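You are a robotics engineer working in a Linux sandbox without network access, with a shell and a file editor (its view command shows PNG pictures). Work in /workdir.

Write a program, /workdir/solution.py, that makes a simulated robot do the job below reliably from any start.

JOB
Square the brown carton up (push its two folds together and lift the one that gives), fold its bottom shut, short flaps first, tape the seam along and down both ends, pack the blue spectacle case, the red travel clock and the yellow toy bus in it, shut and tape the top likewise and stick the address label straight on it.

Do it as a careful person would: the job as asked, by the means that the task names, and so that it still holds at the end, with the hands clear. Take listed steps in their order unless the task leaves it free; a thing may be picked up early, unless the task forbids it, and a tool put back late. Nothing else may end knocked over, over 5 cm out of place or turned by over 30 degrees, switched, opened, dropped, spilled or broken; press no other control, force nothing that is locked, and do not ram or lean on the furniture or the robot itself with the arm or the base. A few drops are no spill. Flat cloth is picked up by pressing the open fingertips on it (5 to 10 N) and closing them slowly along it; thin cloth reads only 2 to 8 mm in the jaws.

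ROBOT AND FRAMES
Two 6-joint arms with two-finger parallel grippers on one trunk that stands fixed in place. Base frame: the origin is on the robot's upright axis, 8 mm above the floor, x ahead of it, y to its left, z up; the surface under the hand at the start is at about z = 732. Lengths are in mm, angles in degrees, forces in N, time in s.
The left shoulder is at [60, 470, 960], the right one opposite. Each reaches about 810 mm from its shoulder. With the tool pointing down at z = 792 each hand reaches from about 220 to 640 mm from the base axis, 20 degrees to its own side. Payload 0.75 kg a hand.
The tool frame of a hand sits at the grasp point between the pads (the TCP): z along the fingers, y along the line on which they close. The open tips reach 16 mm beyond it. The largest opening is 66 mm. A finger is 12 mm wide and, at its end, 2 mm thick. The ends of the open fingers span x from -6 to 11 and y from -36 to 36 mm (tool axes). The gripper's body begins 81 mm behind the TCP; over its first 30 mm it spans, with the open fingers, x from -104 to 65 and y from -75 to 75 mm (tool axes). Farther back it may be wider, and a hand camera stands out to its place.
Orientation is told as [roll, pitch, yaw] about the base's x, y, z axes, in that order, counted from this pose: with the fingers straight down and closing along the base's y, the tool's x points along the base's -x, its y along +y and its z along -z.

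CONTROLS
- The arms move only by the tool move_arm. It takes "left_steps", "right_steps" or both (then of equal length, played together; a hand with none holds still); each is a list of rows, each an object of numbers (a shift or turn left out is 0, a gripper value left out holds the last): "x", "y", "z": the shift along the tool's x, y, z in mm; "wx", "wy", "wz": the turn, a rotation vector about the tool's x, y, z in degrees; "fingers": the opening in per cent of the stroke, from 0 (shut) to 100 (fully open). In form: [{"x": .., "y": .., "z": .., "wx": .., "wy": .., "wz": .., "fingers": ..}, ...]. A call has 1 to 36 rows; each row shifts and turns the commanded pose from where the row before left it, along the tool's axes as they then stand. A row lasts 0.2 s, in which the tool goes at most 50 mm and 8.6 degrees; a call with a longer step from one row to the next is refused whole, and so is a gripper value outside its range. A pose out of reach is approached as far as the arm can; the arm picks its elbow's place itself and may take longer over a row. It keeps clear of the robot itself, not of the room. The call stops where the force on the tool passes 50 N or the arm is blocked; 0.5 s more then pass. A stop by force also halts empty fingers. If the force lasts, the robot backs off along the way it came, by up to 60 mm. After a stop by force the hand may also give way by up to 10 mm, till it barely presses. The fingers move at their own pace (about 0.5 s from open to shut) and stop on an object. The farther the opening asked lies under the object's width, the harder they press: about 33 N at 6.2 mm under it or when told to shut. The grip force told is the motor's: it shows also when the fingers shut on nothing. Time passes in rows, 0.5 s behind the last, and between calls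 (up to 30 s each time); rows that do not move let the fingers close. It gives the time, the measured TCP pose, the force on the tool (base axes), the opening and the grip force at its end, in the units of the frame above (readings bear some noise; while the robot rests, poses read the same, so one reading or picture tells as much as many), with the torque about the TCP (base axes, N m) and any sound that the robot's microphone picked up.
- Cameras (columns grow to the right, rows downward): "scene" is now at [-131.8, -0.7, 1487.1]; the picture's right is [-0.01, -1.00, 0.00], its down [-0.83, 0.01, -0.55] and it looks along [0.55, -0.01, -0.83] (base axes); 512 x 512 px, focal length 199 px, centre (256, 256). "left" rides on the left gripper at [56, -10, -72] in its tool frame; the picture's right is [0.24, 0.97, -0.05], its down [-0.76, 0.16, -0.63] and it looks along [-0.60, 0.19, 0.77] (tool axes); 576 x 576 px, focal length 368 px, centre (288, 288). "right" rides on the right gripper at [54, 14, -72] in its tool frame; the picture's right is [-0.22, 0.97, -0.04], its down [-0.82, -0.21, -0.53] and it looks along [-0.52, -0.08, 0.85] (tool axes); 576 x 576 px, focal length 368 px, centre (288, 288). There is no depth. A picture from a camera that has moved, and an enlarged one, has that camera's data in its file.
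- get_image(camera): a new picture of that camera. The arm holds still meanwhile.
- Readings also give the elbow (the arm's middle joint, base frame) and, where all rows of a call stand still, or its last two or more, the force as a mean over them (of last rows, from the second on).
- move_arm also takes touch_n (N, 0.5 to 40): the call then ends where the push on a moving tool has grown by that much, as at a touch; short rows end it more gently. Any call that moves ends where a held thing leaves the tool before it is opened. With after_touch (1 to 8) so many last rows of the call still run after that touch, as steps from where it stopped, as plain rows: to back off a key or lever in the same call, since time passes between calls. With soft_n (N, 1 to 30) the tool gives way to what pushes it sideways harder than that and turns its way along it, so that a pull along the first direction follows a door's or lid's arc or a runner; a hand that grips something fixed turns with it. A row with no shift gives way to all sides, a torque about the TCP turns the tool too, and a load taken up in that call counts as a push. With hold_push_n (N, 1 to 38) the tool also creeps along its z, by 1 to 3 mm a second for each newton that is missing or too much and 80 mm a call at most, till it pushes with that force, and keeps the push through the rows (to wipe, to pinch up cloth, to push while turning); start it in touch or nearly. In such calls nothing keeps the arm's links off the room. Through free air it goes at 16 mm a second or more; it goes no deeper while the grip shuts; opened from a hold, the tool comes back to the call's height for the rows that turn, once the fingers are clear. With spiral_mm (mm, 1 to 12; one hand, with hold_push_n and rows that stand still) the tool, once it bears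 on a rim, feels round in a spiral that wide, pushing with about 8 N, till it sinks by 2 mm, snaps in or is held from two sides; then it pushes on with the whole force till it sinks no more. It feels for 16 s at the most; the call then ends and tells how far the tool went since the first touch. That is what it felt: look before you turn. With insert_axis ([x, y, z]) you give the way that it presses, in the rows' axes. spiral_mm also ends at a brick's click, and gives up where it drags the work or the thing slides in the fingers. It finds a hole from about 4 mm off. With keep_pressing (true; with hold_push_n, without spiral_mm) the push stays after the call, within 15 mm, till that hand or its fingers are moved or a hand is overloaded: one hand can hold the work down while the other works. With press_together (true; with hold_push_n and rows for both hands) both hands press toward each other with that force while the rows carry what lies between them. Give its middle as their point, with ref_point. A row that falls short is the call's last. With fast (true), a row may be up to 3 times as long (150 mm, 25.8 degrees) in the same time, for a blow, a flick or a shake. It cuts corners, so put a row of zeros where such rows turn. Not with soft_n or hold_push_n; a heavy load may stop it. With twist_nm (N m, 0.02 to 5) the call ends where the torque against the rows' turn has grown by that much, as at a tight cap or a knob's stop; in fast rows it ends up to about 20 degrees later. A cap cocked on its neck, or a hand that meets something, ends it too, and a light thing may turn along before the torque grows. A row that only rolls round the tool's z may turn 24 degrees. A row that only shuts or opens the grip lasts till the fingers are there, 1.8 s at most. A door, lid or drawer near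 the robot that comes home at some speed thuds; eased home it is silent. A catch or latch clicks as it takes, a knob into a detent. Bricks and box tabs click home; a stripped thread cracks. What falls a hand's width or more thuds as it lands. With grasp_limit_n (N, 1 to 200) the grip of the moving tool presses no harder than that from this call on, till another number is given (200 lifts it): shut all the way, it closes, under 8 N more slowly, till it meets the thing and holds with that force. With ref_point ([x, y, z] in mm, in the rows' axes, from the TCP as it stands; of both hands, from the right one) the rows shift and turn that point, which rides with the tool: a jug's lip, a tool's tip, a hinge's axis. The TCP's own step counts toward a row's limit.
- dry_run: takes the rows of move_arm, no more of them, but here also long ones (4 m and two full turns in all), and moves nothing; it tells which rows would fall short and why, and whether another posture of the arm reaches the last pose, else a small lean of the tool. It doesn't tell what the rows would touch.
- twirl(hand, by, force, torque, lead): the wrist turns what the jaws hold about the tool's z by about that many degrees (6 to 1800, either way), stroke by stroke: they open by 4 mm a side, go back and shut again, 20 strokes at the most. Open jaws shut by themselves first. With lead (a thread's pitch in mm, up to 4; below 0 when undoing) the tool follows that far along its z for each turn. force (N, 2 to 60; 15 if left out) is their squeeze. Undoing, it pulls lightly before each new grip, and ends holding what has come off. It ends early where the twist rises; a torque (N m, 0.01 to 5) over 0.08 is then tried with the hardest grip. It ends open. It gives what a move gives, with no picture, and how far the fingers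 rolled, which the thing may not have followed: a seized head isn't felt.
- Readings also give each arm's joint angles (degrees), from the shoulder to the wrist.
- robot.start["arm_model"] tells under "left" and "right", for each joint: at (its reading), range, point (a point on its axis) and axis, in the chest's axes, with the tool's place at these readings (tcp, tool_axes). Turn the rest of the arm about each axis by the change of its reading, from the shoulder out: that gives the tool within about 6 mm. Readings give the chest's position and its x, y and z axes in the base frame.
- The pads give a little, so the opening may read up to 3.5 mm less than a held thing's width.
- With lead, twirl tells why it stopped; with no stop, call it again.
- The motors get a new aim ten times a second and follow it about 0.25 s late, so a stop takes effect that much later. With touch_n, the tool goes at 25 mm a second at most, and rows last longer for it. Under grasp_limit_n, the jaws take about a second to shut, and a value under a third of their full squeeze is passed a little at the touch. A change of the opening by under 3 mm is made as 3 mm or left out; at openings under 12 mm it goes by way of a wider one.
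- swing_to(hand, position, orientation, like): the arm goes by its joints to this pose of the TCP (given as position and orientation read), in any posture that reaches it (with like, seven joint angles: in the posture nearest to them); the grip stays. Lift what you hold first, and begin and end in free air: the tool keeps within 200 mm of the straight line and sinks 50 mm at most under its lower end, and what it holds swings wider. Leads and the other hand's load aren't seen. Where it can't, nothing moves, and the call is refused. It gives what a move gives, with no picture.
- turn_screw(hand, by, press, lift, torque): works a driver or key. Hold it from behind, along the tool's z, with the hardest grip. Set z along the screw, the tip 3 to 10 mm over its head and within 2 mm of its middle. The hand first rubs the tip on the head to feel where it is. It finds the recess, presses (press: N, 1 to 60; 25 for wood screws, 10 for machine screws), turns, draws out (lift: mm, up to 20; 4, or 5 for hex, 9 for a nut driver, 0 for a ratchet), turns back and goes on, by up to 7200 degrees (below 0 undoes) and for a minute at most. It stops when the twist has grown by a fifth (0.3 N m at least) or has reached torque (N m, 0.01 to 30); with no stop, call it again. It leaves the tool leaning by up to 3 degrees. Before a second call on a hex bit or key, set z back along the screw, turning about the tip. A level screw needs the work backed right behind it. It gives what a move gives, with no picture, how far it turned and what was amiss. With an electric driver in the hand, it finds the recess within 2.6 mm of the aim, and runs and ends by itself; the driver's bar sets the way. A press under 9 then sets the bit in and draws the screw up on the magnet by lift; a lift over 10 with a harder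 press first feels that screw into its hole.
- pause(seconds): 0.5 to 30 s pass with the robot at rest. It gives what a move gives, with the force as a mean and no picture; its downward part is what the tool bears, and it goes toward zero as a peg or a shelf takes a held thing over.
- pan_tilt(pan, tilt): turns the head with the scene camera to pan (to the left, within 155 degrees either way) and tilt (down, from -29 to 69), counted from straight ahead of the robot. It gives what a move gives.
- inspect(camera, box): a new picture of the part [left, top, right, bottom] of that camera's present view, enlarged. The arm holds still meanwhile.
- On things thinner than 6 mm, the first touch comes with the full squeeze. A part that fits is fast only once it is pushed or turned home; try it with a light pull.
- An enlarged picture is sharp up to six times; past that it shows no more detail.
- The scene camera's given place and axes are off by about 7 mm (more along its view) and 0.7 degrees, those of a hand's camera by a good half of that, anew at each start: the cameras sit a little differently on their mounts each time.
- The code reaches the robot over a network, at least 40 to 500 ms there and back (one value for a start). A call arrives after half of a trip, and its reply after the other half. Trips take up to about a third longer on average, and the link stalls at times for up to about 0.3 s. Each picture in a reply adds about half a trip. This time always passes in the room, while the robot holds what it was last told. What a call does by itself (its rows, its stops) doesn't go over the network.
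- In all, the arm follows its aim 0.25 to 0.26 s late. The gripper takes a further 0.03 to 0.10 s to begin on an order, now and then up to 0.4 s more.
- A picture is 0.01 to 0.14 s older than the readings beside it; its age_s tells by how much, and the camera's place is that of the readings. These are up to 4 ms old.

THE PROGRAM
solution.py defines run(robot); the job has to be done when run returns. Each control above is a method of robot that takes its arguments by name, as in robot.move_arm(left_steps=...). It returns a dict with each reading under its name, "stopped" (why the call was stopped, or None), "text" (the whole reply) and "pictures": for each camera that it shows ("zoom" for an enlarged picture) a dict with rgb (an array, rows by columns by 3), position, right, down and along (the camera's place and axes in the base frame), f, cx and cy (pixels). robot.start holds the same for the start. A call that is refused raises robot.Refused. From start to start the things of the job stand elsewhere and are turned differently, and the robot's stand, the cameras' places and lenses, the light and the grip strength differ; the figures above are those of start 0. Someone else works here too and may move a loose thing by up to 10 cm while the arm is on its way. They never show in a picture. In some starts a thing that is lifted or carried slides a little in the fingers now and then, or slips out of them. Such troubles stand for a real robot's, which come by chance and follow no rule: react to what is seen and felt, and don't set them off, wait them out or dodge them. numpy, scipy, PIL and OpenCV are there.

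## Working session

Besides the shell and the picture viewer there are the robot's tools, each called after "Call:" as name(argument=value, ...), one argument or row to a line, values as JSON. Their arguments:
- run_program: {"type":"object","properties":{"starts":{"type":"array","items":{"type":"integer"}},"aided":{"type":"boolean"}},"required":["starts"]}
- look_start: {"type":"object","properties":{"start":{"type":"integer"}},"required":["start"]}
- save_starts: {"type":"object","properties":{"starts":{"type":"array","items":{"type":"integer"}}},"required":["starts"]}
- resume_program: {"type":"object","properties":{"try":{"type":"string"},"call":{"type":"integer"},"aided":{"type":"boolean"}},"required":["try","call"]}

Start 0 reads:
clock: 0.0
left_position: [333.9, 116.9, 1029.6]
left_orientation: [1.1, 0.9, -0.2]
left_force: [1.4, -0.6, 1.1]
left_torque: [0.0, 0.0, 0.0]
left_gripper_width: 66.0
left_gripper_force: 0.1
left_joint angles: [52.2, 18.5, 0.0, 70.8, 0.1, 92.1, 52.0]
left_elbow: [153.0, 350.2, 1225.9]
right_position: [271.8, -97.1, 1063.1]
right_orientation: [-1.2, 0.7, 0.3]
right_force: [-0.9, 0.8, -0.3]
right_torque: [0.0, -0.02, 0.0]
right_gripper_width: 66.0
right_gripper_force: 0.0
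right_joint angles: [60.4, 15.0, 0.0, 69.6, 0.0, 96.9, 60.0]
right_elbow: [127.0, -352.0, 1234.2]
chest position: [0.1, -0.1, 960.0]
chest axes: [[1.0, -0.0003, 0.0], [0.0003, 1.0, 0.0], [0.0, 0.0, 1.0]]
head pan, tilt: [-0.6, 56.4]
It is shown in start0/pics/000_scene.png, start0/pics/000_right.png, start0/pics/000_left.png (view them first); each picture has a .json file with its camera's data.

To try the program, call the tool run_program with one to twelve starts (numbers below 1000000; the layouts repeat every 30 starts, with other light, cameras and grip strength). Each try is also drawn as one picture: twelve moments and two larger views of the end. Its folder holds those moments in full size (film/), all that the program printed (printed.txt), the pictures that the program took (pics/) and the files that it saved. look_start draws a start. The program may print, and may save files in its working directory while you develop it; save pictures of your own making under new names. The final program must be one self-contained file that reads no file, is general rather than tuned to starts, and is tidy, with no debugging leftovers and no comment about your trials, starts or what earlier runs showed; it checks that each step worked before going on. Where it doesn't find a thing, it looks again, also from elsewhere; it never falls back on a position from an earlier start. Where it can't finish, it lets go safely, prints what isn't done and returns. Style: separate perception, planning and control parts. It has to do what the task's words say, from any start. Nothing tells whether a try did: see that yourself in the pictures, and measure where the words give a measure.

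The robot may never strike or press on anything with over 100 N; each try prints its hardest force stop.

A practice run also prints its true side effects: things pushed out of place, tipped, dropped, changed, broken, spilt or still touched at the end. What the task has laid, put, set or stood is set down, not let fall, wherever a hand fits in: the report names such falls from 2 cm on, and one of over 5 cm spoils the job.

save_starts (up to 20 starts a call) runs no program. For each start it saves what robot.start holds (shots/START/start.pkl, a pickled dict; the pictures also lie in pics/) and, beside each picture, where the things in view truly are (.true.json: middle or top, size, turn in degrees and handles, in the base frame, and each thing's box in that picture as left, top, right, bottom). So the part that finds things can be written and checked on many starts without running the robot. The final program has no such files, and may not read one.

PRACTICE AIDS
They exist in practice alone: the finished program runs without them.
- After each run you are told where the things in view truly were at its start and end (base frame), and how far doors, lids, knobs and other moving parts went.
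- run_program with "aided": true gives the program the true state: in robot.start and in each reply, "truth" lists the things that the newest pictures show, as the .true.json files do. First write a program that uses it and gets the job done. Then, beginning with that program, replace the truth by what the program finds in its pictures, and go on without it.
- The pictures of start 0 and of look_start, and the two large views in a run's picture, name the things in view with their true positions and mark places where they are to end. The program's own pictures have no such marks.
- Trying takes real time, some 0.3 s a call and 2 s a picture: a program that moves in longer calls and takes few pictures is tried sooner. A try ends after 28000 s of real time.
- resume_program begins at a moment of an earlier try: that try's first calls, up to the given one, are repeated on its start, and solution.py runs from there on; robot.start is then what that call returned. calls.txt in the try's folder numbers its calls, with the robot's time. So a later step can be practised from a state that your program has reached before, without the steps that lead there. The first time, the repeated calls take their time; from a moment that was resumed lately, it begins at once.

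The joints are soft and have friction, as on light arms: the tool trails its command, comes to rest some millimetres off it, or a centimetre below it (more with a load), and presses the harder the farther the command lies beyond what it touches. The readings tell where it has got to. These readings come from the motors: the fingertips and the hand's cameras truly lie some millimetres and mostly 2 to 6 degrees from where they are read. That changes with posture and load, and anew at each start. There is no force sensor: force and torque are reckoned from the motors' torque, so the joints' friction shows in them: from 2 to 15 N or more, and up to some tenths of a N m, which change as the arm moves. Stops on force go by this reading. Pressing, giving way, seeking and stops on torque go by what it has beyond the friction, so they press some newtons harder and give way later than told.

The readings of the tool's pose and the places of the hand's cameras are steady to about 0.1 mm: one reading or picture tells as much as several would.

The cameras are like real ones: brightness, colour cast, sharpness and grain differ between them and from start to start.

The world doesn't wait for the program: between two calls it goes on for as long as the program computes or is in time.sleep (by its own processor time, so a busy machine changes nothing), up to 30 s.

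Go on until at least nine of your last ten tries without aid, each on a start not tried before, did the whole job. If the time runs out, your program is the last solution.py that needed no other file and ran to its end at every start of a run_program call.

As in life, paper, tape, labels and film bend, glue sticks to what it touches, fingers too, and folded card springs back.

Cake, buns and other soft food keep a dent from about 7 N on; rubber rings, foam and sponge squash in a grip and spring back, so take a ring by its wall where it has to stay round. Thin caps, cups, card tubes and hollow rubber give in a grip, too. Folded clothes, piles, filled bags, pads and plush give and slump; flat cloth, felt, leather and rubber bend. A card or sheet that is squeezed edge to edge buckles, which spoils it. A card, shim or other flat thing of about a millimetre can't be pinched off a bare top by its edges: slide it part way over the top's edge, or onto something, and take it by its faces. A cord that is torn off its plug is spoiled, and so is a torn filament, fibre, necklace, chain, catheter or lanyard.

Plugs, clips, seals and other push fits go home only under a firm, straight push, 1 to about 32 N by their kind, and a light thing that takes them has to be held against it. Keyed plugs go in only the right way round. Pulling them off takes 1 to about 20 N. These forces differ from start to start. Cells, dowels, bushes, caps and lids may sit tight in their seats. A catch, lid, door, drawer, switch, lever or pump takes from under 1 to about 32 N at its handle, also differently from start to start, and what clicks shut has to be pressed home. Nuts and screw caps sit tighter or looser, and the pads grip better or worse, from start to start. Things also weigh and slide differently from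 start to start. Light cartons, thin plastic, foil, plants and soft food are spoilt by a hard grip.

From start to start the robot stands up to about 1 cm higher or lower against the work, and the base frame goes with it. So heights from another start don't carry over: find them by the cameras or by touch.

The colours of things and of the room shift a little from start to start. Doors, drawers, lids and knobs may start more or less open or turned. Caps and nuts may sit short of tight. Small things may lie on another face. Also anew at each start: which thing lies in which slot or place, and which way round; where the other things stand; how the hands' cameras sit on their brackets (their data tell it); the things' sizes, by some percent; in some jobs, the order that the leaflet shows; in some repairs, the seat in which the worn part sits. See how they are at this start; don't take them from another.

```bash
cd /workdir && ls -laR . | head -50 && cat start0/pics/*.json; nproc; free -g; python3 -V
```

```text
.:
total 16
drwxr-xr-x  4 agent agent 4096 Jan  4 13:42 .
drwxr-xr-x 22 root  root  4096 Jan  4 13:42 ..
drwxr-xr-x  2 agent agent 4096 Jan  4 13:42 pics
drwxr-xr-x  3 agent agent 4096 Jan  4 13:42 start0

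./pics:
total 8
drwxr-xr-x 2 agent agent 4096 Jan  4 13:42 .
drwxr-xr-x 4 agent agent 4096 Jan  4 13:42 ..

./start0:
total 12
drwxr-xr-x 3 agent agent 4096 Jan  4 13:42 .
drwxr-xr-x 4 agent agent 4096 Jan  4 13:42 ..
drwxr-xr-x 2 agent agent 4096 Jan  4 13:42 pics

./start0/pics:
total 1376
drwxr-xr-x 2 agent agent   4096 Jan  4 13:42 .
drwxr-xr-x 3 agent agent   4096 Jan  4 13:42 ..
-rw-r--r-- 1 agent agent    195 Jan  1  1970 000_left.json
-rw-r--r-- 1 agent agent 454405 Jan  1  1970 000_left.png
-rw-r--r-- 1 agent agent    196 Jan  1  1970 000_right.json
-rw-r--r-- 1 agent agent 476731 Jan  1  1970 000_right.png
-rw-r--r-- 1 agent agent    195 Jan  1  1970 000_scene.json
-rw-r--r-- 1 agent agent 451381 Jan  1  1970 000_scene.png
{"position": [279.5, 105.4, 1103.6], "right": [-0.2382, 0.9687, 0.0696], "down": [0.7692, 0.1444, 0.6225], "along": [0.593, 0.2019, -0.7795], "f": 368.1, "cx": 288.0, "cy": 288.0, "age_s": 0.089}{"position": [218.4, -81.0, 1136.0], "right": [0.2161, 0.9762, 0.0177], "down": [0.8295, -0.193, 0.5242], "along": [0.5152, -0.0986, -0.8514], "f": 368.3, "cx": 288.0, "cy": 288.0, "age_s": 0.072}{"position": [-131.8, -0.7, 1487.1], "right": [-0.0108, -0.9999, 0.0], "down": [-0.8328, 0.009, -0.5536], "along": [0.5535, -0.006, -0.8328], "f": 199.0, "cx": 256.0, "cy": 256.0, "age_s": 0.102}2
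               total        used        free      shared  buff/cache   available
Mem:               3           0           3           0           0           3
Swap:              0           0           0
Python 3.13.15
```

View /workdir/start0/pics/000_scene.png

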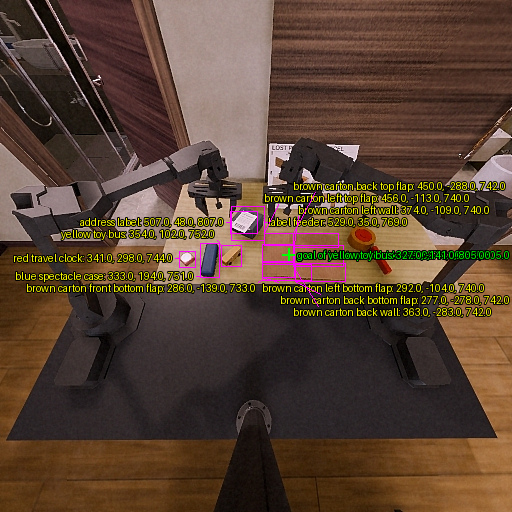

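View /workdir/start0/pics/000_right.png

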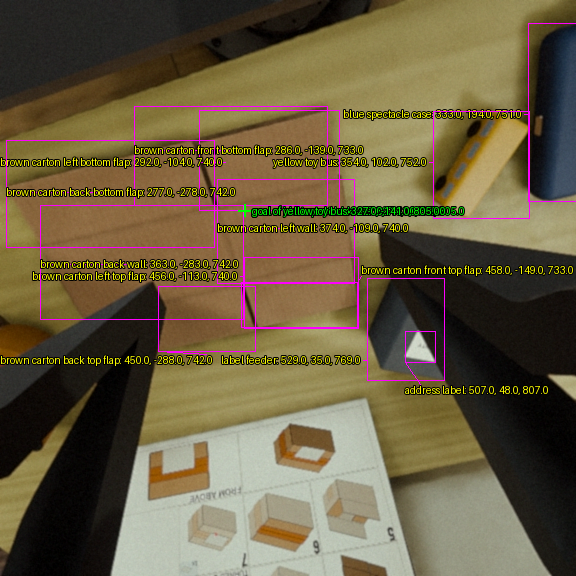

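View /workdir/start0/pics/000_left.png

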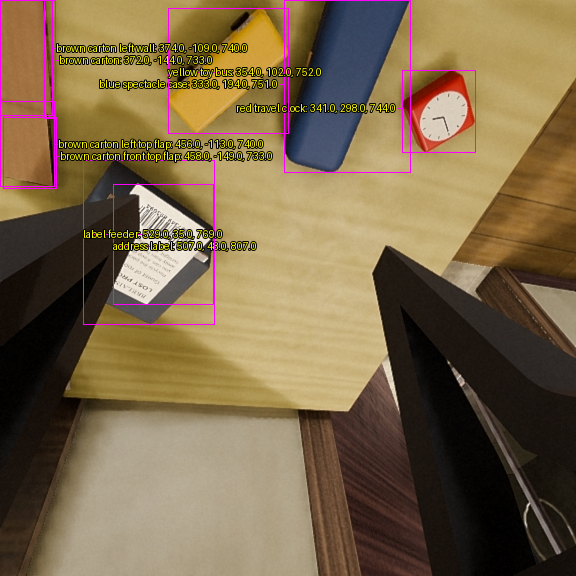

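Call:
save_starts(
  starts=[0,1,2,3,4,5,6,7,8,9,10,11,12,13,14,15,16,17,18,19],
)

```text
shots/0: start.pkl, pics/000_scene.true.json, pics/000_right.true.json, pics/000_left.true.json
shots/1: start.pkl, pics/000_scene.true.json, pics/000_right.true.json, pics/000_left.true.json
shots/2: start.pkl, pics/000_scene.true.json, pics/000_right.true.json, pics/000_left.true.json
shots/3: start.pkl, pics/000_scene.true.json, pics/000_right.true.json, pics/000_left.true.json
shots/4: start.pkl, pics/000_scene.true.json, pics/000_right.true.json, pics/000_left.true.json
shots/5: start.pkl, pics/000_scene.true.json, pics/000_right.true.json, pics/000_left.true.json
shots/6: start.pkl, pics/000_scene.true.json, pics/000_right.true.json, pics/000_left.true.json
shots/7: start.pkl, pics/000_scene.true.json, pics/000_right.true.json, pics/000_left.true.json
shots/8: start.pkl, pics/000_scene.true.json, pics/000_right.true.json, pics/000_left.true.json
shots/9: start.pkl, pics/000_scene.true.json, pics/000_right.true.json, pics/000_left.true.json
shots/10: start.pkl, pics/000_scene.true.json, pics/000_right.true.json, pics/000_left.true.json
shots/11: start.pkl, pics/000_scene.true.json, pics/000_right.true.json, pics/000_left.true.json
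shots/12: start.pkl, pics/000_scene.true.json, pics/000_right.true.json, pics/000_left.true.json
shots/13: start.pkl, pics/000_scene.true.json, pics/000_right.true.json, pics/000_left.true.json
shots/14: start.pkl, pics/000_scene.true.json, pics/000_right.true.json, pics/000_left.true.json
shots/15: start.pkl, pics/000_scene.true.json, pics/000_right.true.json, pics/000_left.true.json
shots/16: start.pkl, pics/000_scene.true.json, pics/000_right.true.json, pics/000_left.true.json
shots/17: start.pkl, pics/000_scene.true.json, pics/000_right.true.json, pics/000_left.true.json
shots/18: start.pkl, pics/000_scene.true.json, pics/000_right.true.json, pics/000_left.true.json
shots/19: start.pkl, pics/000_scene.true.json, pics/000_right.true.json, pics/000_left.true.json
```

```bash
cd /workdir && ls -R shots/0; cat shots/0/pics/000_scene.true.json; echo; python3 -c "
import pickle
d=pickle.load(open('shots/0/start.pkl','rb'))
for k,v in d.items():
    if k=='pictures':
        for c,p in v.items(): print(c,{a:(b.shape if hasattr(b,'shape') and b.ndim>1 else b) for a,b in p.items()})
    else: print(k,':',v)
"; pip list 2>/dev/null
```

```text
shots/0:
pics
start.pkl

shots/0/pics:
000_left.json
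000_left.png
000_left.true.json
000_right.json
000_right.png
000_right.true.json
000_scene.json
000_scene.png
000_scene.true.json
{"time_s": 0.0, "things": [{"name": "brown carton", "centre": [372.0, -144.0, 733.0], "size": [210.0, 101.0, 4.0], "yaw": -93.0, "tilt": 0, "foot_top_z": [732.0, 735.0]}, {"name": "blue spectacle case", "centre": [333.0, 194.0, 751.0], "size": [160.0, 58.0, 39.0], "yaw": -2.0, "tilt": 0, "foot_top_z": [732.0, 771.0], "box": [200, 243, 219, 277]}, {"name": "brown carton inside", "top": [327.0, -141.0, 805.0], "size": [198.0, 128.0], "yaw": -93.0}, {"name": "red travel clock", "centre": [341.0, 298.0, 744.0], "size": [52.0, 52.0, 24.0], "yaw": -43.0, "tilt": 0, "foot_top_z": [732.0, 756.0], "box": [179, 251, 195, 267]}, {"name": "yellow toy bus", "centre": [354.0, 102.0, 752.0], "size": [100.0, 42.0, 40.0], "yaw": -39.0, "tilt": 0, "foot_top_z": [732.0, 772.0], "box": [221, 245, 241, 266]}, {"name": "address label", "centre": [507.0, 48.0, 807.0], "size": [76.0, 114.0, 0.0], "yaw": -120.0, "tilt": 0, "foot_top_z": [806.0, 808.0], "box": [230, 211, 257, 233]}, {"name": "brown carton left bottom flap", "centre": [292.0, -104.0, 740.0], "handles": [[263.0, -124.0, 741.0]], "moves": "turns", "axis": [-0.06, -1.0, 0.03], "pivot": [327.0, -106.0, 740.0], "now": 0.0, "shut_open": [90.0, 0.0], "box": [262, 261, 294, 277]}, {"name": "brown carton front bottom flap", "centre": [286.0, -139.0, 733.0], "handles": [[260.0, -103.0, 733.0]], "moves": "turns", "axis": [0.06, 1.0, 0.0], "pivot": [321.0, -141.0, 733.0], "now": 0.0, "shut_open": [90.0, 0.0], "box": [262, 264, 311, 280]}, {"name": "label feeder", "centre": [529.0, 35.0, 769.0], "size": [120.0, 118.0, 75.0], "yaw": -120.0, "tilt": 0, "foot_top_z": [732.0, 807.0], "box": [231, 206, 264, 240]}, {"name":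 "brown carton left wall", "centre": [374.0, -109.0, 740.0], "moves": "turns", "axis": [-1.0, 0.06, 0.0], "pivot": [370.0, -178.0, 740.0], "now": 2.0, "shut_open": [90.0, 0.0], "box": [262, 244, 294, 262]}, {"name": "brown carton back bottom flap", "centre": [277.0, -278.0, 742.0], "handles": [[248.0, -311.0, 742.0]], "moves": "turns", "axis": [-0.06, -1.0, 0.0], "pivot": [313.0, -280.0, 742.0], "now": 0.0, "shut_open": [90.0, 0.0], "box": [295, 263, 345, 281]}, {"name": "brown carton left top flap", "centre": [456.0, -113.0, 740.0], "handles": [[483.0, -115.0, 740.0]], "moves": "turns", "axis": [0.06, 1.0, -0.03], "pivot": [421.0, -111.0, 740.0], "now": 0.0, "shut_open": [90.0, 0.0], "box": [264, 233, 293, 245]}, {"name": "brown carton back wall", "centre": [363.0, -283.0, 742.0], "moves": "turns", "axis": [-1.0, 0.06, 0.0], "pivot": [357.0, -388.0, 740.0], "now": 178.0, "shut_open": [90.0, 0.0], "box": [293, 245, 343, 266]}, {"name": "brown carton front top flap", "centre": [458.0, -149.0, 733.0], "handles": [[485.0, -150.0, 733.0]], "moves": "turns", "axis": [-0.06, -1.0, 0.0], "pivot": [422.0, -147.0, 733.0], "now": 0.0, "shut_open": [90.0, 0.0]}, {"name": "brown carton back top flap", "centre": [450.0, -288.0, 742.0], "handles": [[477.0, -290.0, 742.0]], "moves": "turns", "axis": [0.06, 1.0, 0.0], "pivot": [414.0, -286.0, 742.0], "now": 0.0, "shut_open": [90.0, 0.0], "box": [293, 233, 338, 247]}]}
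stopped : None
text : clock: 0.0
left_position: [333.9, 116.9, 1029.6]
left_orientation: [1.1, 0.9, -0.2]
left_force: [1.4, -0.6, 1.1]
left_torque: [0.0, 0.0, 0.0]
left_gripper_width: 66.0
left_gripper_force: 0.1
left_joint angles: [52.2, 18.5, 0.0, 70.8, 0.1, 92.1, 52.0]
left_elbow: [153.0, 350.2, 1225.9]
right_position: [271.8, -97.1, 1063.1]
right_orientation: [-1.2, 0.7, 0.3]
right_force: [-0.9, 0.8, -0.3]
right_torque: [0.0, -0.02, 0.0]
right_gripper_width: 66.0
right_gripper_force: 0.0
right_joint angles: [60.4, 15.0, 0.0, 69.6, 0.0, 96.9, 60.0]
right_elbow: [127.0, -352.0, 1234.2]
chest position: [0.1, -0.1, 960.0]
chest axes: [[1.0, -0.0003, 0.0], [0.0003, 1.0, 0.0], [0.0, 0.0, 1.0]]
head pan, tilt: [-0.6, 56.4]
clock : 0.0
left_position : [333.9, 116.9, 1029.6]
left_orientation : [1.1, 0.9, -0.2]
left_force : [1.4, -0.6, 1.1]
left_torque : [0.0, 0.0, 0.0]
left_gripper_width : 66.0
left_gripper_force : 0.1
left_joint angles : [52.2, 18.5, 0.0, 70.8, 0.1, 92.1, 52.0]
left_elbow : [153.0, 350.2, 1225.9]
right_position : [271.8, -97.1, 1063.1]
right_orientation : [-1.2, 0.7, 0.3]
right_force : [-0.9, 0.8, -0.3]
right_torque : [0.0, -0.02, 0.0]
right_gripper_width : 66.0
right_gripper_force : 0.0
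right_joint angles : [60.4, 15.0, 0.0, 69.6, 0.0, 96.9, 60.0]
right_elbow : [127.0, -352.0, 1234.2]
chest position : [0.1, -0.1, 960.0]
chest axes : [[1.0, -0.0003, 0.0], [0.0003, 1.0, 0.0], [0.0, 0.0, 1.0]]
head pan, tilt : [-0.6, 56.4]
scene {'position': array([-1.3180e+02, -7.0000e-01,  1.4871e+03]), 'right': array([-0.0108, -0.9999,  0.    ]), 'down': array([-0.8328,  0.009 , -0.5536]), 'along': array([ 0.5535, -0.006 , -0.8328]), 'f': 199.0, 'cx': 256.0, 'cy': 256.0, 'age_s': 0.102, 'rgb': (512, 512, 3)}
right {'position': array([ 218.4,  -81. , 1136. ]), 'right': array([0.2161, 0.9762, 0.0177]), 'down': array([ 0.8295, -0.193 ,  0.5242]), 'along': array([ 0.5152, -0.0986, -0.8514]), 'f': 368.3, 'cx': 288.0, 'cy': 288.0, 'age_s': 0.072, 'rgb': (576, 576, 3)}
left {'position': array([ 279.5,  105.4, 1103.6]), 'right': array([-0.2382,  0.9687,  0.0696]), 'down': array([0.7692, 0.1444, 0.6225]), 'along': array([ 0.593 ,  0.2019, -0.7795]), 'f': 368.1, 'cx': 288.0, 'cy': 288.0, 'age_s': 0.089, 'rgb': (576, 576, 3)}
arm_model : {'left': {'at': [52.16, 18.48, 0.0, 70.82, 0.05, 92.13, 51.97], 'range': [[-175.0, 175.0], [-104.0, 70.0], [0.0, 0.0], [2.0, 178.0], [-175.0, 175.0], [-105.0, 126.0], [-175.0, 175.0]], 'point': [[60.0, 470.0, -48.0], [60.0, 470.0, 0.0], [60.0, 470.0, 0.0], [153.0, 350.3, 265.6], [275.7, 192.3, 268.1], [337.0, 113.4, 269.3], [335.3, 115.4, 164.6]], 'axis': [[0.0, 0.0, -1.0], [0.7898, 0.6134, 0.0], [0.0, 0.0, 0.0], [0.7898, 0.6134, 0.0], [-0.6134, 0.7897, -0.0121], [0.7898, 0.6134, -0.0009], [0.0161, -0.0191, 0.9997]], 'slides': [False, False, False, False, False, False, False], 'tcp': [333.9, 117.2, 69.6], 'tool_axes': [[-0.9999, 0.0025, 0.0153], [0.0028, 0.9998, 0.0191], [-0.0153, 0.0191, -0.9997]]}, 'right': {'at': [60.39, 15.01, 0.0, 69.55, 0.03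, 96.86, 60.04], 'range': [[-175.0, 175.0], [-104.0, 70.0], [0.0, 0.0], [2.0, 178.0], [-175.0, 175.0], [-105.0, 126.0], [-175.0, 175.0]], 'point': [[60.0, -470.0, -48.1], [60.0, -470.0, 0.0], [60.0, -470.0, 0.0], [126.8, -352.5, 274.3], [225.2, -179.4, 293.3], [274.3, -92.8, 302.8], [273.0, -95.0, 198.1]], 'axis': [[0.0, 0.0, 1.0], [-0.8694, 0.4941, 0.0], [0.0, 0.0, 0.0], [-0.8694, 0.4941, 0.0], [0.4918, 0.8655, 0.0948], [-0.8695, 0.494, 0.0005], [-0.0127, -0.0213, -0.9997]], 'slides': [False, False, False, False, False, False, False], 'tcp': [271.9, -97.0, 103.1], 'tool_axes': [[-0.9999, -0.0053, 0.012], [-0.0055, 0.9998, -0.0212], [-0.0119, -0.0213, -0.9997]]}}
```

Call:
save_starts(
  starts=[20,21,22,23,24,25,26,27,28,29],
)

```text
shots/20: start.pkl, pics/000_scene.true.json, pics/000_right.true.json, pics/000_left.true.json
shots/21: start.pkl, pics/000_scene.true.json, pics/000_right.true.json, pics/000_left.true.json
shots/22: start.pkl, pics/000_scene.true.json, pics/000_right.true.json, pics/000_left.true.json
shots/23: start.pkl, pics/000_scene.true.json, pics/000_right.true.json, pics/000_left.true.json
shots/24: start.pkl, pics/000_scene.true.json, pics/000_right.true.json, pics/000_left.true.json
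shots/25: start.pkl, pics/000_scene.true.json, pics/000_right.true.json, pics/000_left.true.json
shots/26: start.pkl, pics/000_scene.true.json, pics/000_right.true.json, pics/000_left.true.json
shots/27: start.pkl, pics/000_scene.true.json, pics/000_right.true.json, pics/000_left.true.json
shots/28: start.pkl, pics/000_scene.true.json, pics/000_right.true.json, pics/000_left.true.json
shots/29: start.pkl, pics/000_scene.true.json, pics/000_right.true.json, pics/000_left.true.json
```

```bash
cd /workdir && mkdir -p tmp && python3 -c "
import pickle, numpy as np
from PIL import Image
ims=[]
for s in range(30):
    d=pickle.load(open(f'shots/{s}/start.pkl','rb'))
    im=Image.fromarray(d['pictures']['scene']['rgb']).crop((106,130,426,320)).resize((640,380),Image.LANCZOS)
    ims.append(im)
for k in range(3):
    W=Image.new('RGB',(640*3,380*4))
    for i,im in enumerate(ims[k*12:k*12+12]):
        W.paste(im,((i%3)*640,(i//3)*380))
    W.save(f'tmp/starts{k}.png')
"
python3 - <<'E'
import json
for s in range(30):
    T={}
    for c in ['scene','left','right']:
        for t in json.load(open(f'/workdir/shots/{s}/pics/000_{c}.true.json'))['things']:
            T[t['name']]=t
    print(s)
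    for n,t in T.items():
        if 'flap' in n or 'wall' in n: continue
        print('   ',n,t.get('centre',t.get('top')),t.get('size'),t.get('yaw'),t.get('tilt'))
    if s>5: break
E
python3 -c "import cv2,scipy,numpy;print(cv2.__version__,scipy.__version__,numpy.__version__)"; python3 -c "import mujoco"; python3 -c "import matplotlib"; which gcc g++
```

```text
0
    brown carton [372.0, -144.0, 733.0] [210.0, 101.0, 4.0] -93.0 0
    blue spectacle case [333.0, 194.0, 751.0] [160.0, 58.0, 39.0] -2.0 0
    brown carton inside [327.0, -141.0, 805.0] [198.0, 128.0] -93.0 None
    red travel clock [341.0, 298.0, 744.0] [52.0, 52.0, 24.0] -43.0 0
    yellow toy bus [354.0, 102.0, 752.0] [100.0, 42.0, 40.0] -39.0 0
    address label [507.0, 48.0, 807.0] [76.0, 114.0, 0.0] -120.0 0
    label feeder [529.0, 35.0, 769.0] [120.0, 118.0, 75.0] -120.0 0
1
    brown carton [354.0, -271.0, 740.0] [210.0, 101.0, 4.0] -58.0 0
    blue spectacle case [379.0, 180.0, 756.0] [143.0, 51.0, 34.0] -50.0 0
    brown carton inside [316.0, -294.0, 812.0] [198.0, 128.0] -58.0 None
    red travel clock [481.0, 92.0, 751.0] [53.0, 53.0, 24.0] -58.0 0
    yellow toy bus [360.0, -28.0, 757.0] [93.0, 39.0, 37.0] -12.0 0
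    address label [475.0, -39.0, 814.0] [76.0, 114.0, 0.0] -88.0 0
    label feeder [501.0, -38.0, 776.0] [120.0, 118.0, 75.0] -88.0 0
    red tape gun [395.0, -605.0, 767.0] [307.0, 125.0, 58.0] 20.0 0
2
    brown carton [417.0, -183.0, 732.0] [210.0, 101.0, 4.0] -78.0 0
    blue spectacle case [318.0, 267.0, 749.0] [146.0, 53.0, 38.0] 62.0 0
    brown carton inside [374.0, -192.0, 804.0] [198.0, 128.0] -78.0 None
    red travel clock [546.0, 268.0, 744.0] [57.0, 57.0, 27.0] 137.0 0
    yellow toy bus [423.0, 77.0, 749.0] [93.0, 39.0, 37.0] -21.0 0
    address label [584.0, 51.0, 806.0] [76.0, 114.0, 0.0] -57.0 0
    label feeder [606.0, 65.0, 768.0] [120.0, 118.0, 75.0] -57.0 0
3
    blue spectacle case [415.0, 109.0, 754.0] [146.0, 53.0, 33.0] -143.0 0
    brown carton inside [321.0, -287.0, 811.0] [198.0, 128.0] -88.0 None
    red travel clock [542.0, 88.0, 750.0] [57.0, 57.0, 25.0] -95.0 0
    yellow toy bus [378.0, -53.0, 759.0] [107.0, 45.0, 43.0] 178.0 0
    address label [586.0, -107.0, 812.0] [76.0, 114.0, 0.0] -79.0 0
    parcel leaflet [726.0, -440.0, 870.0] [420.0, 193.0, 265.0] -102.0 0
    red tape gun [347.0, -689.0, 766.0] [307.0, 125.0, 58.0] 48.0 0
    label feeder [612.0, -102.0, 775.0] [120.0, 118.0, 75.0] -79.0 0
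4
    blue spectacle case [367.0, 374.0, 760.0] [159.0, 57.0, 35.0] -109.0 0
    brown carton inside [400.0, 7.0, 816.0] [198.0, 128.0] -138.0 None
    red travel clock [483.0, 356.0, 756.0] [55.0, 55.0, 28.0] -135.0 0
    yellow toy bus [307.0, 162.0, 764.0] [108.0, 45.0, 43.0] 124.0 0
    address label [456.0, 172.0, 818.0] [76.0, 114.0, 0.0] -75.0 0
    label feeder [481.0, 179.0, 780.0] [120.0, 118.0, 75.0] -75.0 0
5
    brown carton [360.0, -204.0, 747.0] [210.0, 101.0, 4.0] -89.0 0
    blue spectacle case [367.0, 181.0, 764.0] [154.0, 55.0, 37.0] -167.0 0
    brown carton inside [315.0, -205.0, 819.0] [198.0, 128.0] -89.0 None
    red travel clock [522.0, 252.0, 758.0] [56.0, 56.0, 25.0] -119.0 0
    yellow toy bus [310.0, -5.0, 764.0] [94.0, 39.0, 38.0] 15.0 0
    address label [515.0, -9.0, 821.0] [76.0, 114.0, 0.0] -69.0 0
    label feeder [539.0, 1.0, 783.0] [120.0, 118.0, 75.0] -69.0 0
    parcel leaflet [719.0, -317.0, 878.0] [420.0, 193.0, 265.0] -85.0 0
6
    brown carton [453.0, -69.0, 736.0] [210.0, 101.0, 4.0] -77.0 0
    blue spectacle case [570.0, 219.0, 751.0] [160.0, 58.0, 35.0] 59.0 0
    brown carton inside [409.0, -79.0, 807.0] [198.0, 128.0] -77.0 None
    red travel clock [398.0, 332.0, 747.0] [52.0, 52.0, 26.0] -32.0 0
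    yellow toy bus [454.0, 198.0, 753.0] [95.0, 40.0, 38.0] -152.0 0
    address label [596.0, 51.0, 809.0] [76.0, 114.0, 0.0] -87.0 0
    label feeder [622.0, 53.0, 771.0] [120.0, 118.0, 75.0] -87.0 0
4.12.0 1.16.1 2.3.5Traceback (most recent call last):
  File "<string>", line 1, in <module>
    import matplotlib
ModuleNotFoundError: No module named 'matplotlib'
which: no gcc in (/usr/local/sbin:/usr/local/bin:/usr/sbin:/usr/bin:/sbin:/bin)
which: no g++ in (/usr/local/sbin:/usr/local/bin:/usr/sbin:/usr/bin:/sbin:/bin)
```

View /workdir/tmp/starts0.png

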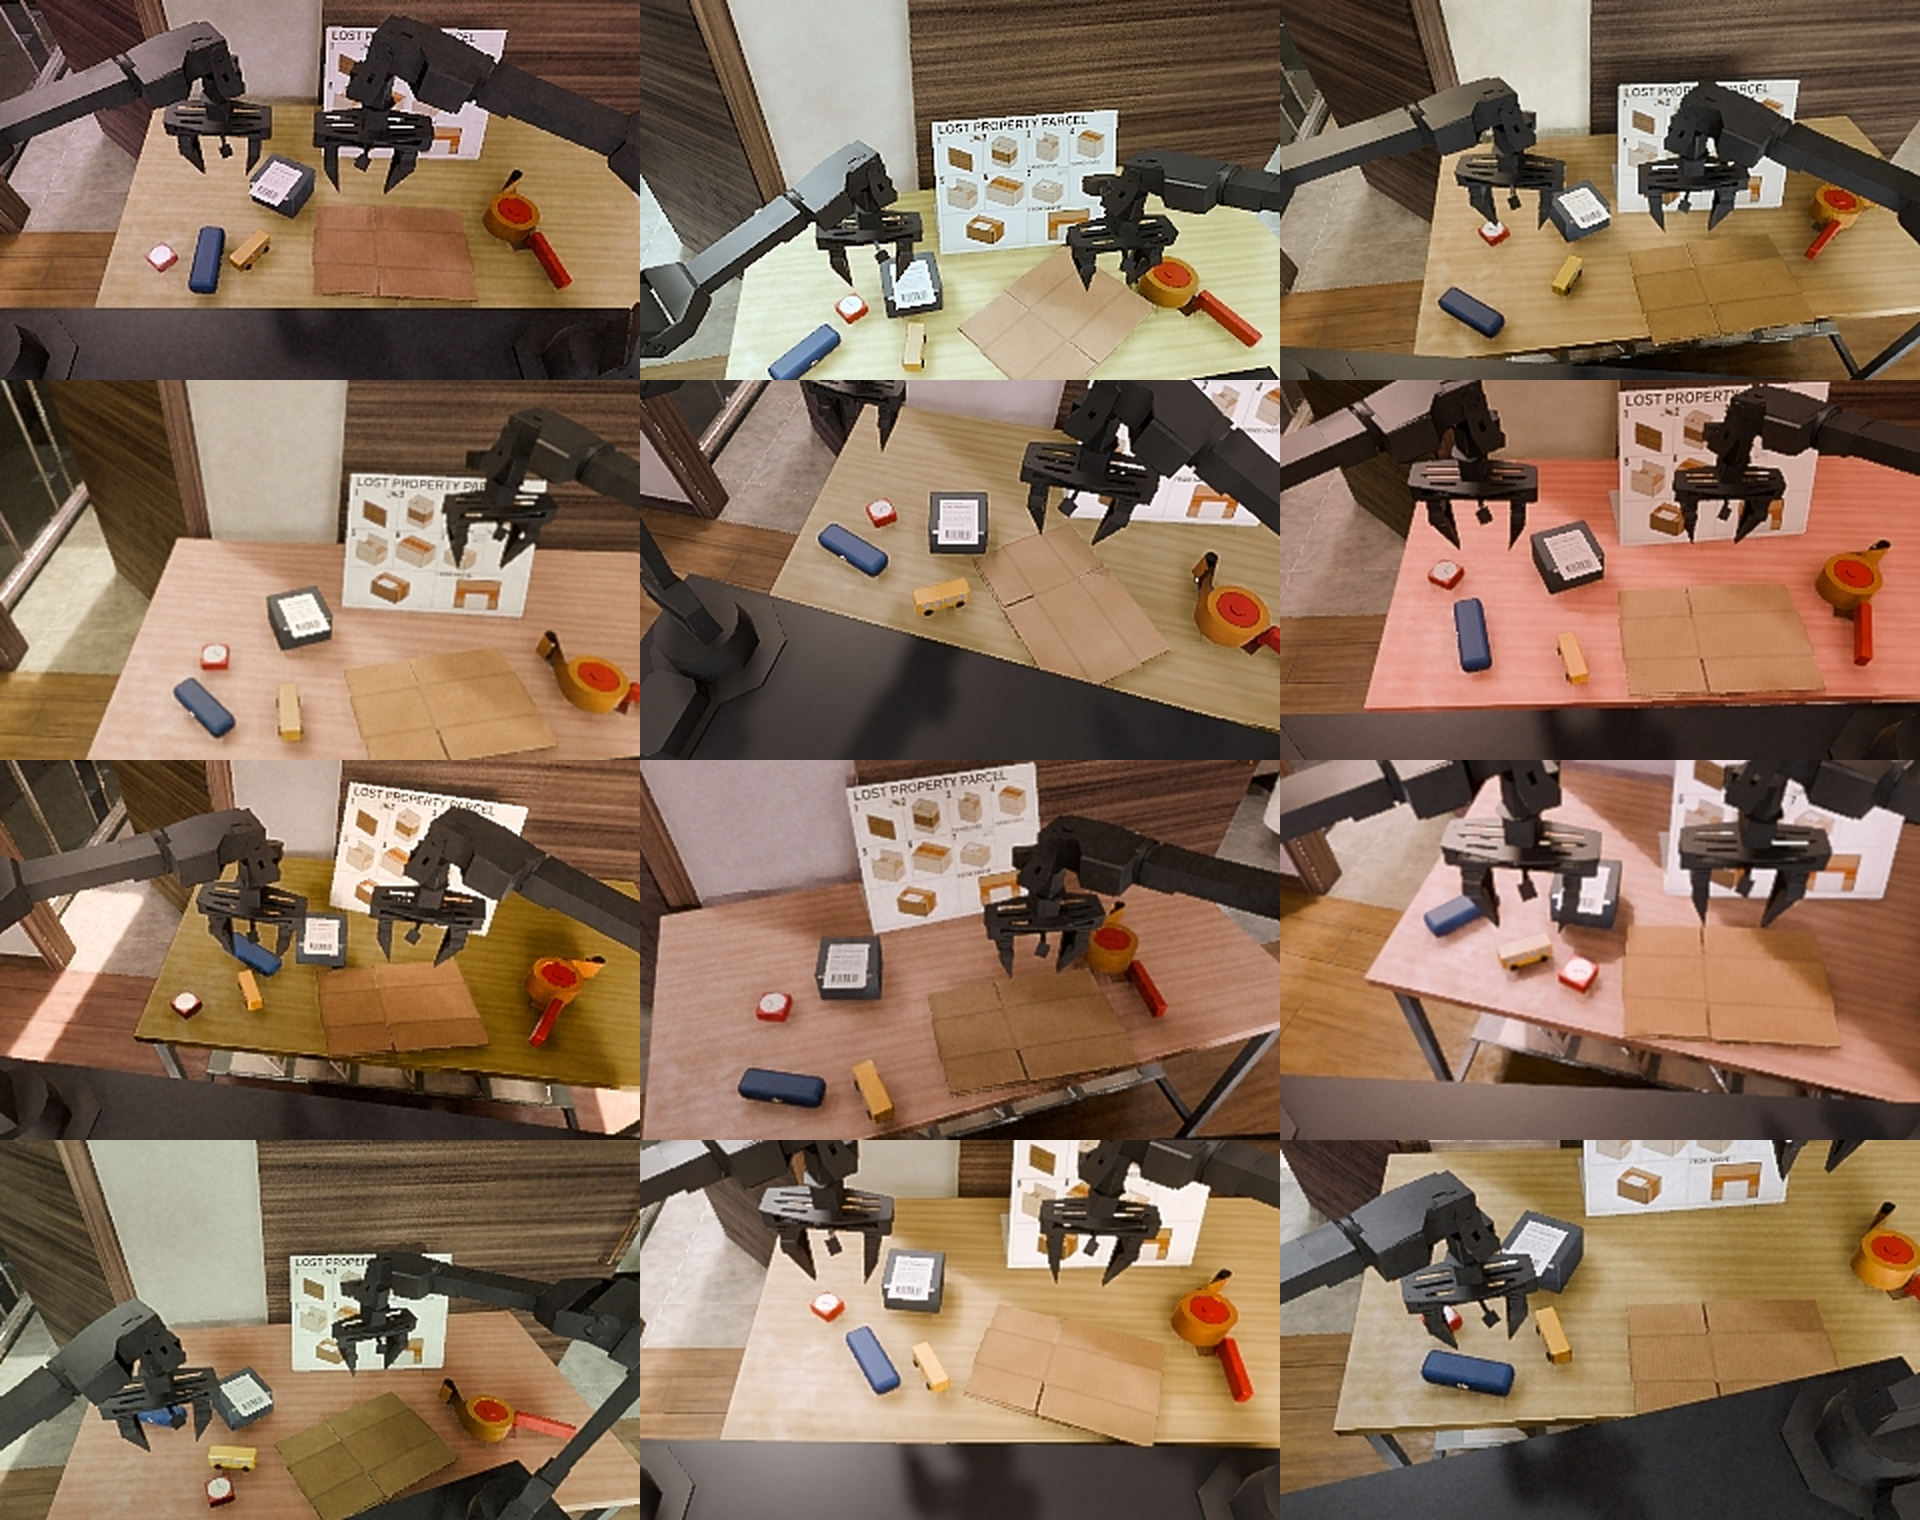

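View /workdir/tmp/starts1.png

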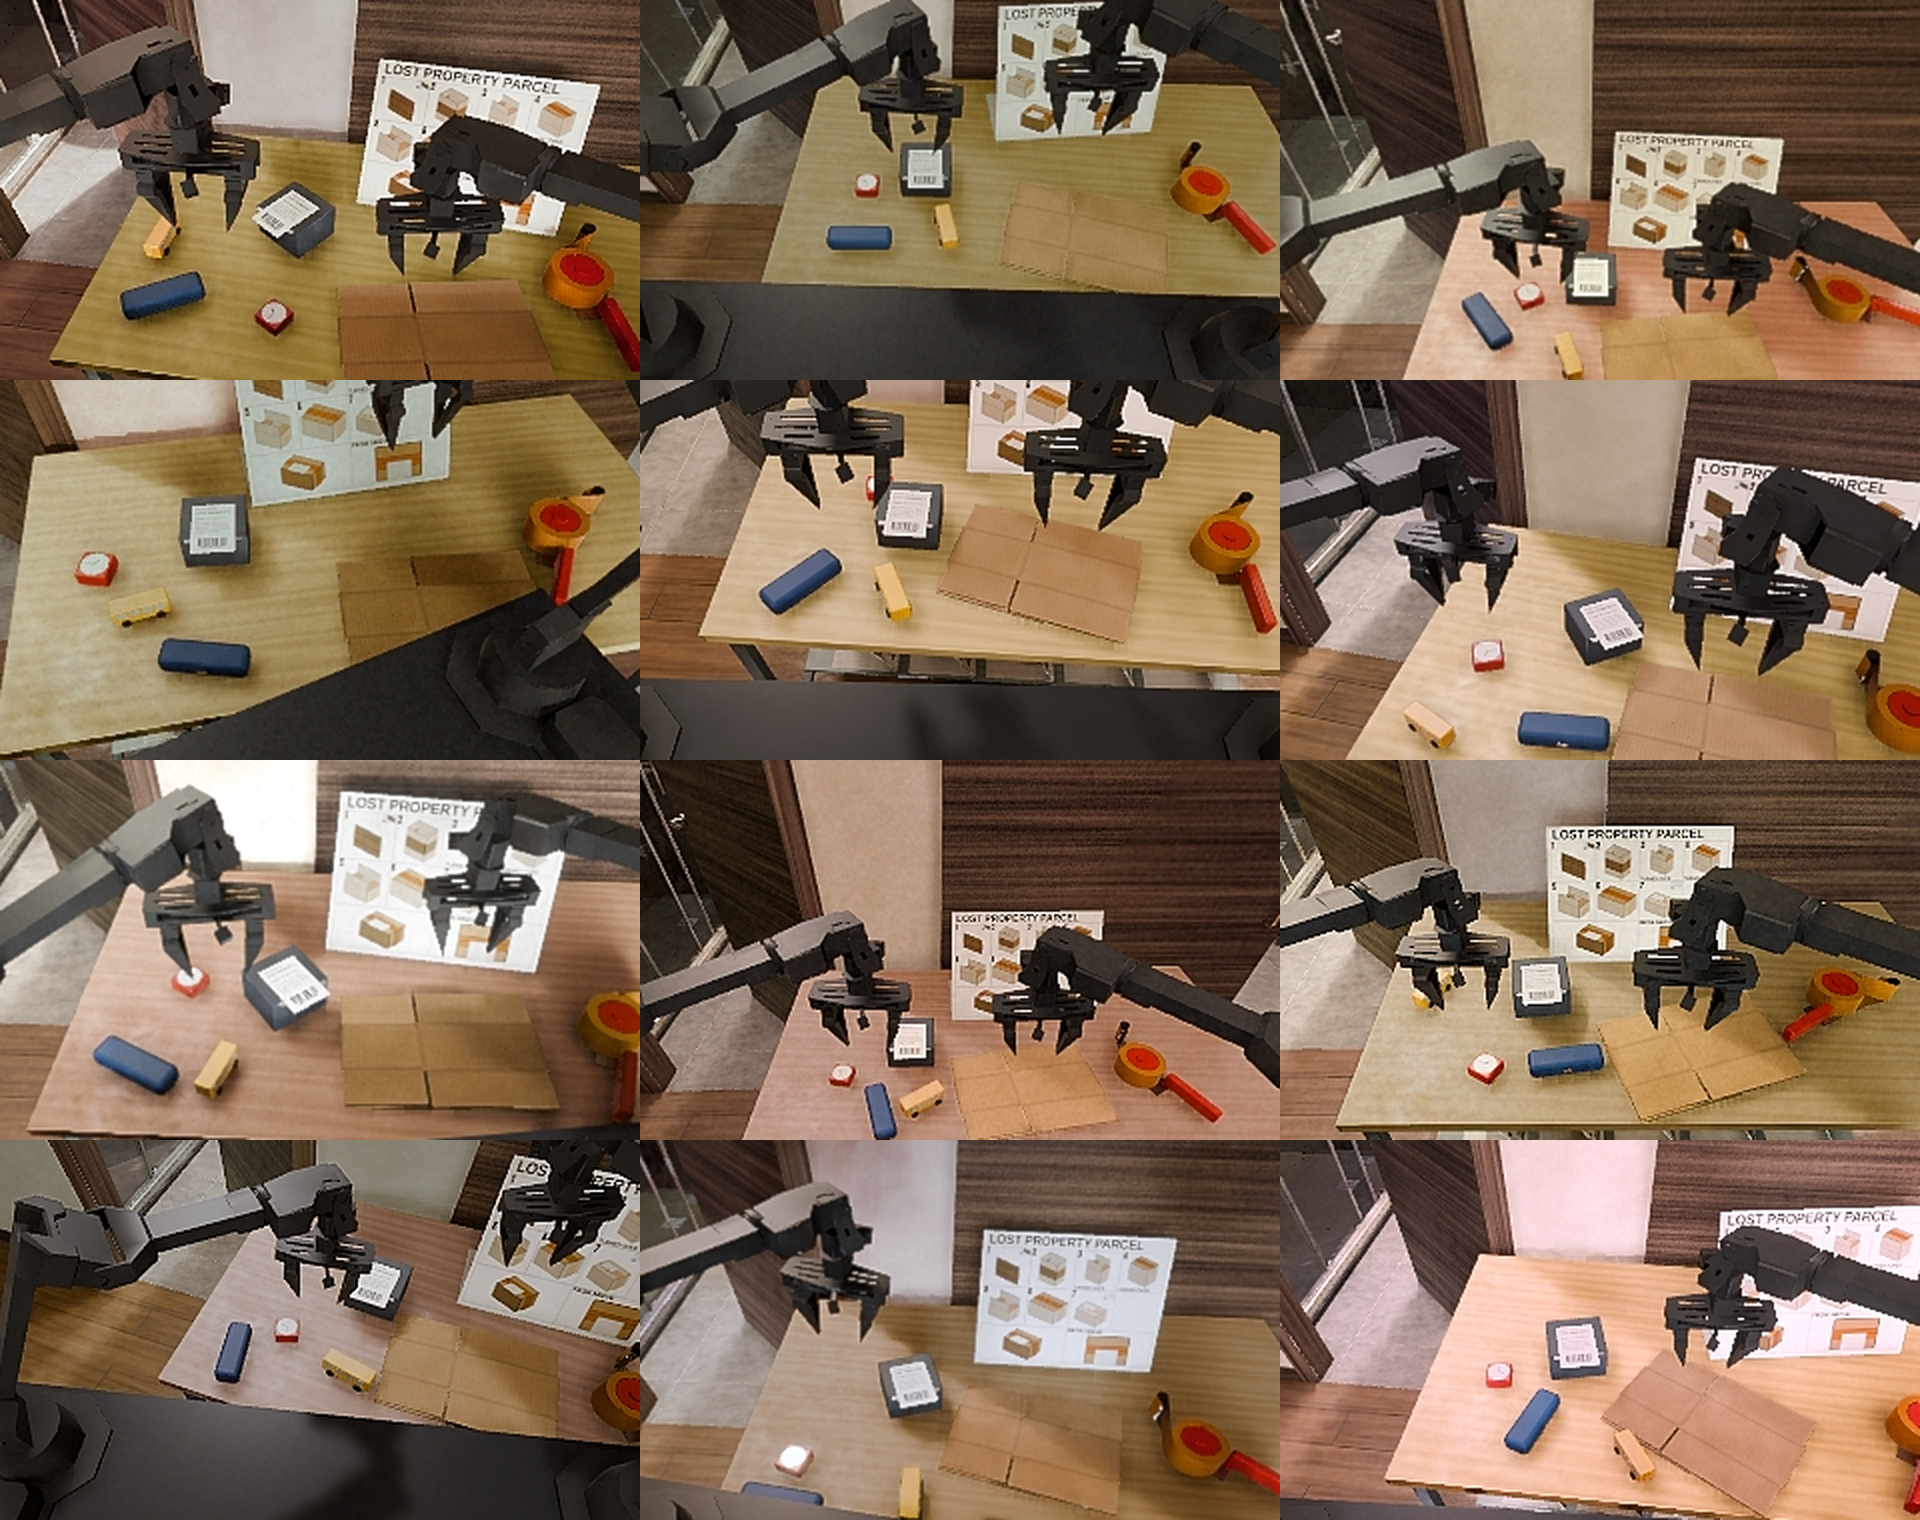

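```bash
cd /workdir && python3 - <<'E'
import json
for s in range(30):
    T={}
    for c in ['scene','left','right']:
        for t in json.load(open(f'/workdir/shots/{s}/pics/000_{c}.true.json'))['things']:
            T[t['name']]=t
    out=f'{s:2d} '
    for n in ['brown carton inside','red tape gun','label feeder','parcel leaflet','blue spectacle case','red travel clock','yellow toy bus']:
        t=T.get(n)
        if t:
            c=t.get('centre',t.get('top'))
            out+=f"| {n.split()[-1][:4]} {c[0]:.0f},{c[1]:.0f} {t['yaw']:.0f} "
            if t.get('tilt'): out+=f"T{t['tilt']}"
        else: out+='| - '
    out+=str(T['label feeder']['foot_top_z'][0])
    print(out)
E
```

```text
 0 | insi 327,-141 -93 | - | feed 529,35 -120 | - | case 333,194 -2 | cloc 341,298 -43 | bus 354,102 -39 732.0
 1 | insi 316,-294 -58 | gun 395,-605 20 | feed 501,-38 -88 | - | case 379,180 -50 | cloc 481,92 -58 | bus 360,-28 -12 738.0
 2 | insi 374,-192 -78 | - | feed 606,65 -57 | - | case 318,267 62 | cloc 546,268 137 | bus 423,77 -21 731.0
 3 | insi 321,-287 -88 | gun 347,-689 48 | feed 612,-102 -79 | leaf 726,-440 -102 | case 415,109 -143 | cloc 542,88 -95 | bus 378,-53 178 737.0
 4 | insi 400,7 -138 | - | feed 481,179 -75 | - | case 367,374 -109 | cloc 483,356 -135 | bus 307,162 124 742.0
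 5 | insi 315,-205 -89 | - | feed 539,1 -69 | leaf 719,-317 -85 | case 367,181 -167 | cloc 522,252 -119 | bus 310,-5 15 746.0
 6 | insi 409,-79 -77 | - | feed 622,53 -87 | - | case 570,219 59 | cloc 398,332 -32 | bus 454,198 -152 734.0
 7 | insi 406,-141 -83 | gun 609,-423 6 | feed 599,134 -91 | - | case 340,236 -102 | cloc 529,280 81 | bus 321,82 -157 740.0
 8 | insi 393,-150 -91 | - | feed 606,27 -97 | - | case 570,256 130 | cloc 433,32 152 | bus 473,128 114 733.0
 9 | insi 293,-297 -81 | gun 309,-702 48 | feed 574,-129 -74 | leaf 696,-523 -108 | case 614,78 -123 | cloc 352,-25 -89 | bus 421,-69 -115 748.0
10 | insi 359,-156 -109 | gun 456,-530 -2 | feed 577,68 -95 | - | case 388,142 30 | cloc 526,250 143 | bus 367,28 27 746.0
11 | insi 264,-326 -103 | gun 381,-772 2 | feed 579,-134 -128 | - | case 360,38 -116 | cloc 484,68 122 | bus 398,-114 6 730.0
12 | insi 320,-119 -84 | gun 479,-459 8 | feed 614,96 -130 | - | case 412,321 117 | cloc 386,110 55 | bus 562,364 -8 741.0
13 | insi 332,-229 -104 | - | feed 514,55 -88 | - | case 331,192 91 | cloc 484,195 91 | bus 365,4 13 737.0
14 | insi 333,-75 -77 | - | feed 568,93 -83 | - | case 428,314 45 | cloc 516,237 -53 | bus 358,113 -154 735.0
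15 | insi 233,-404 -111 | gun 280,-753 -47 | feed 559,-182 -110 | leaf 680,-509 -102 | case 322,-76 -120 | cloc 584,41 -32 | bus 463,-9 85 747.0
16 | insi 452,-94 -108 | - | feed 567,82 -94 | - | case 420,277 136 | cloc 675,154 -87 | bus 395,106 22 736.0
17 | insi 349,-83 -99 | - | feed 573,69 -58 | - | case 341,110 -87 | cloc 490,281 -161 | bus 320,336 -118 749.0
18 | insi 351,-225 -96 | - | feed 523,-37 -60 | leaf 700,-357 -105 | case 391,228 56 | cloc 580,145 -39 | bus 367,90 152 744.0
19 | insi 406,-120 -78 | - | feed 562,117 -85 | - | case 367,166 22 | cloc 464,278 83 | bus 402,73 -54 747.0
20 | insi 421,-188 -72 | - | feed 621,81 -83 | - | case 442,22 -80 | cloc 424,174 -30 | bus 630,321 -26 747.0
21 | insi 311,-204 -102 | - | feed 533,-81 -108 | leaf 585,-498 -103 | case 334,212 177 | cloc 407,109 96 | bus 313,-32 -117 748.0
22 | insi 398,-31 -98 | gun 445,-460 57 | feed 510,172 -65 | - | case 206,353 89 | cloc 299,363 169 | bus 257,120 8 739.0
23 | insi 426,-117 -124 | - | feed 575,69 -79 | leaf 709,-425 -85 | case 397,141 157 | cloc 514,229 -85 | bus 326,-53 30 744.0
24 | insi 421,-176 -122 | - | feed 630,52 -129 | - | case 451,59 -98 | cloc 440,224 16 | bus 366,2 84 744.0
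25 | insi 279,-152 -101 | gun 348,-570 -44 | feed 542,9 -97 | leaf 685,-345 -104 | case 492,220 -95 | cloc 372,12 -44 | bus 353,178 -118 736.0
26 | insi 221,-133 -81 | gun 417,-477 50 | feed 440,56 -98 | leaf 699,-172 -83 | case 282,84 -99 | cloc 422,226 -112 | bus 293,232 -72 731.0
27 | insi 342,-184 -86 | - | feed 583,-8 -92 | - | case 361,254 -29 | cloc 587,147 139 | bus 356,-12 -134 737.0
28 | insi 435,-113 -96 | - | feed 587,92 -78 | - | case 431,268 -93 | cloc 306,226 143 | bus 331,117 -132 730.0
29 | insi 448,-97 -91 | gun 515,-452 31 | feed 523,134 -90 | - | case 300,330 -109 | cloc 663,160 -93 | bus 334,182 -160 748.0
```

```bash
cd /workdir && cat > solution.py <<'E'
import numpy as np, json
from PIL import Image
def run(robot):
    def sv(r,n):
        for k,p in r['pictures'].items():
            Image.fromarray(p['rgb']).save(f'{n}_{k}.png')
            print(n,k,p['rgb'].shape,{a:b for a,b in p.items() if a!='rgb'})
    r=robot.swing_to(hand='left',position=[350,450,1100],orientation=[0,0,0])
    print(r['text']); print(r.keys())
    r=robot.swing_to(hand='right',position=[250,-750,1100],orientation=[0,0,0])
    print(r['text'])
    r=robot.get_image(camera='scene'); sv(r,'a'); print(r['text'])
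    T={t['name']:t for t in (r['truth']['things'] if isinstance(r['truth'],dict) else r['truth'])}
    for t in T.values(): print(t)
    for n in ['parcel leaflet','red tape gun','label feeder']:
        if n in T and 'box' in T[n]:
            b=T[n]['box']
            r=robot.inspect(camera='scene',box=[b[0]-5,b[1]-5,b[2]+5,b[3]+5]); sv(r,n.replace(' ','_'))
    r=robot.move_arm(left_steps=[{'x':10}]); print(r['text'], r['pictures'].keys())
E
```

```text
(no output)
```

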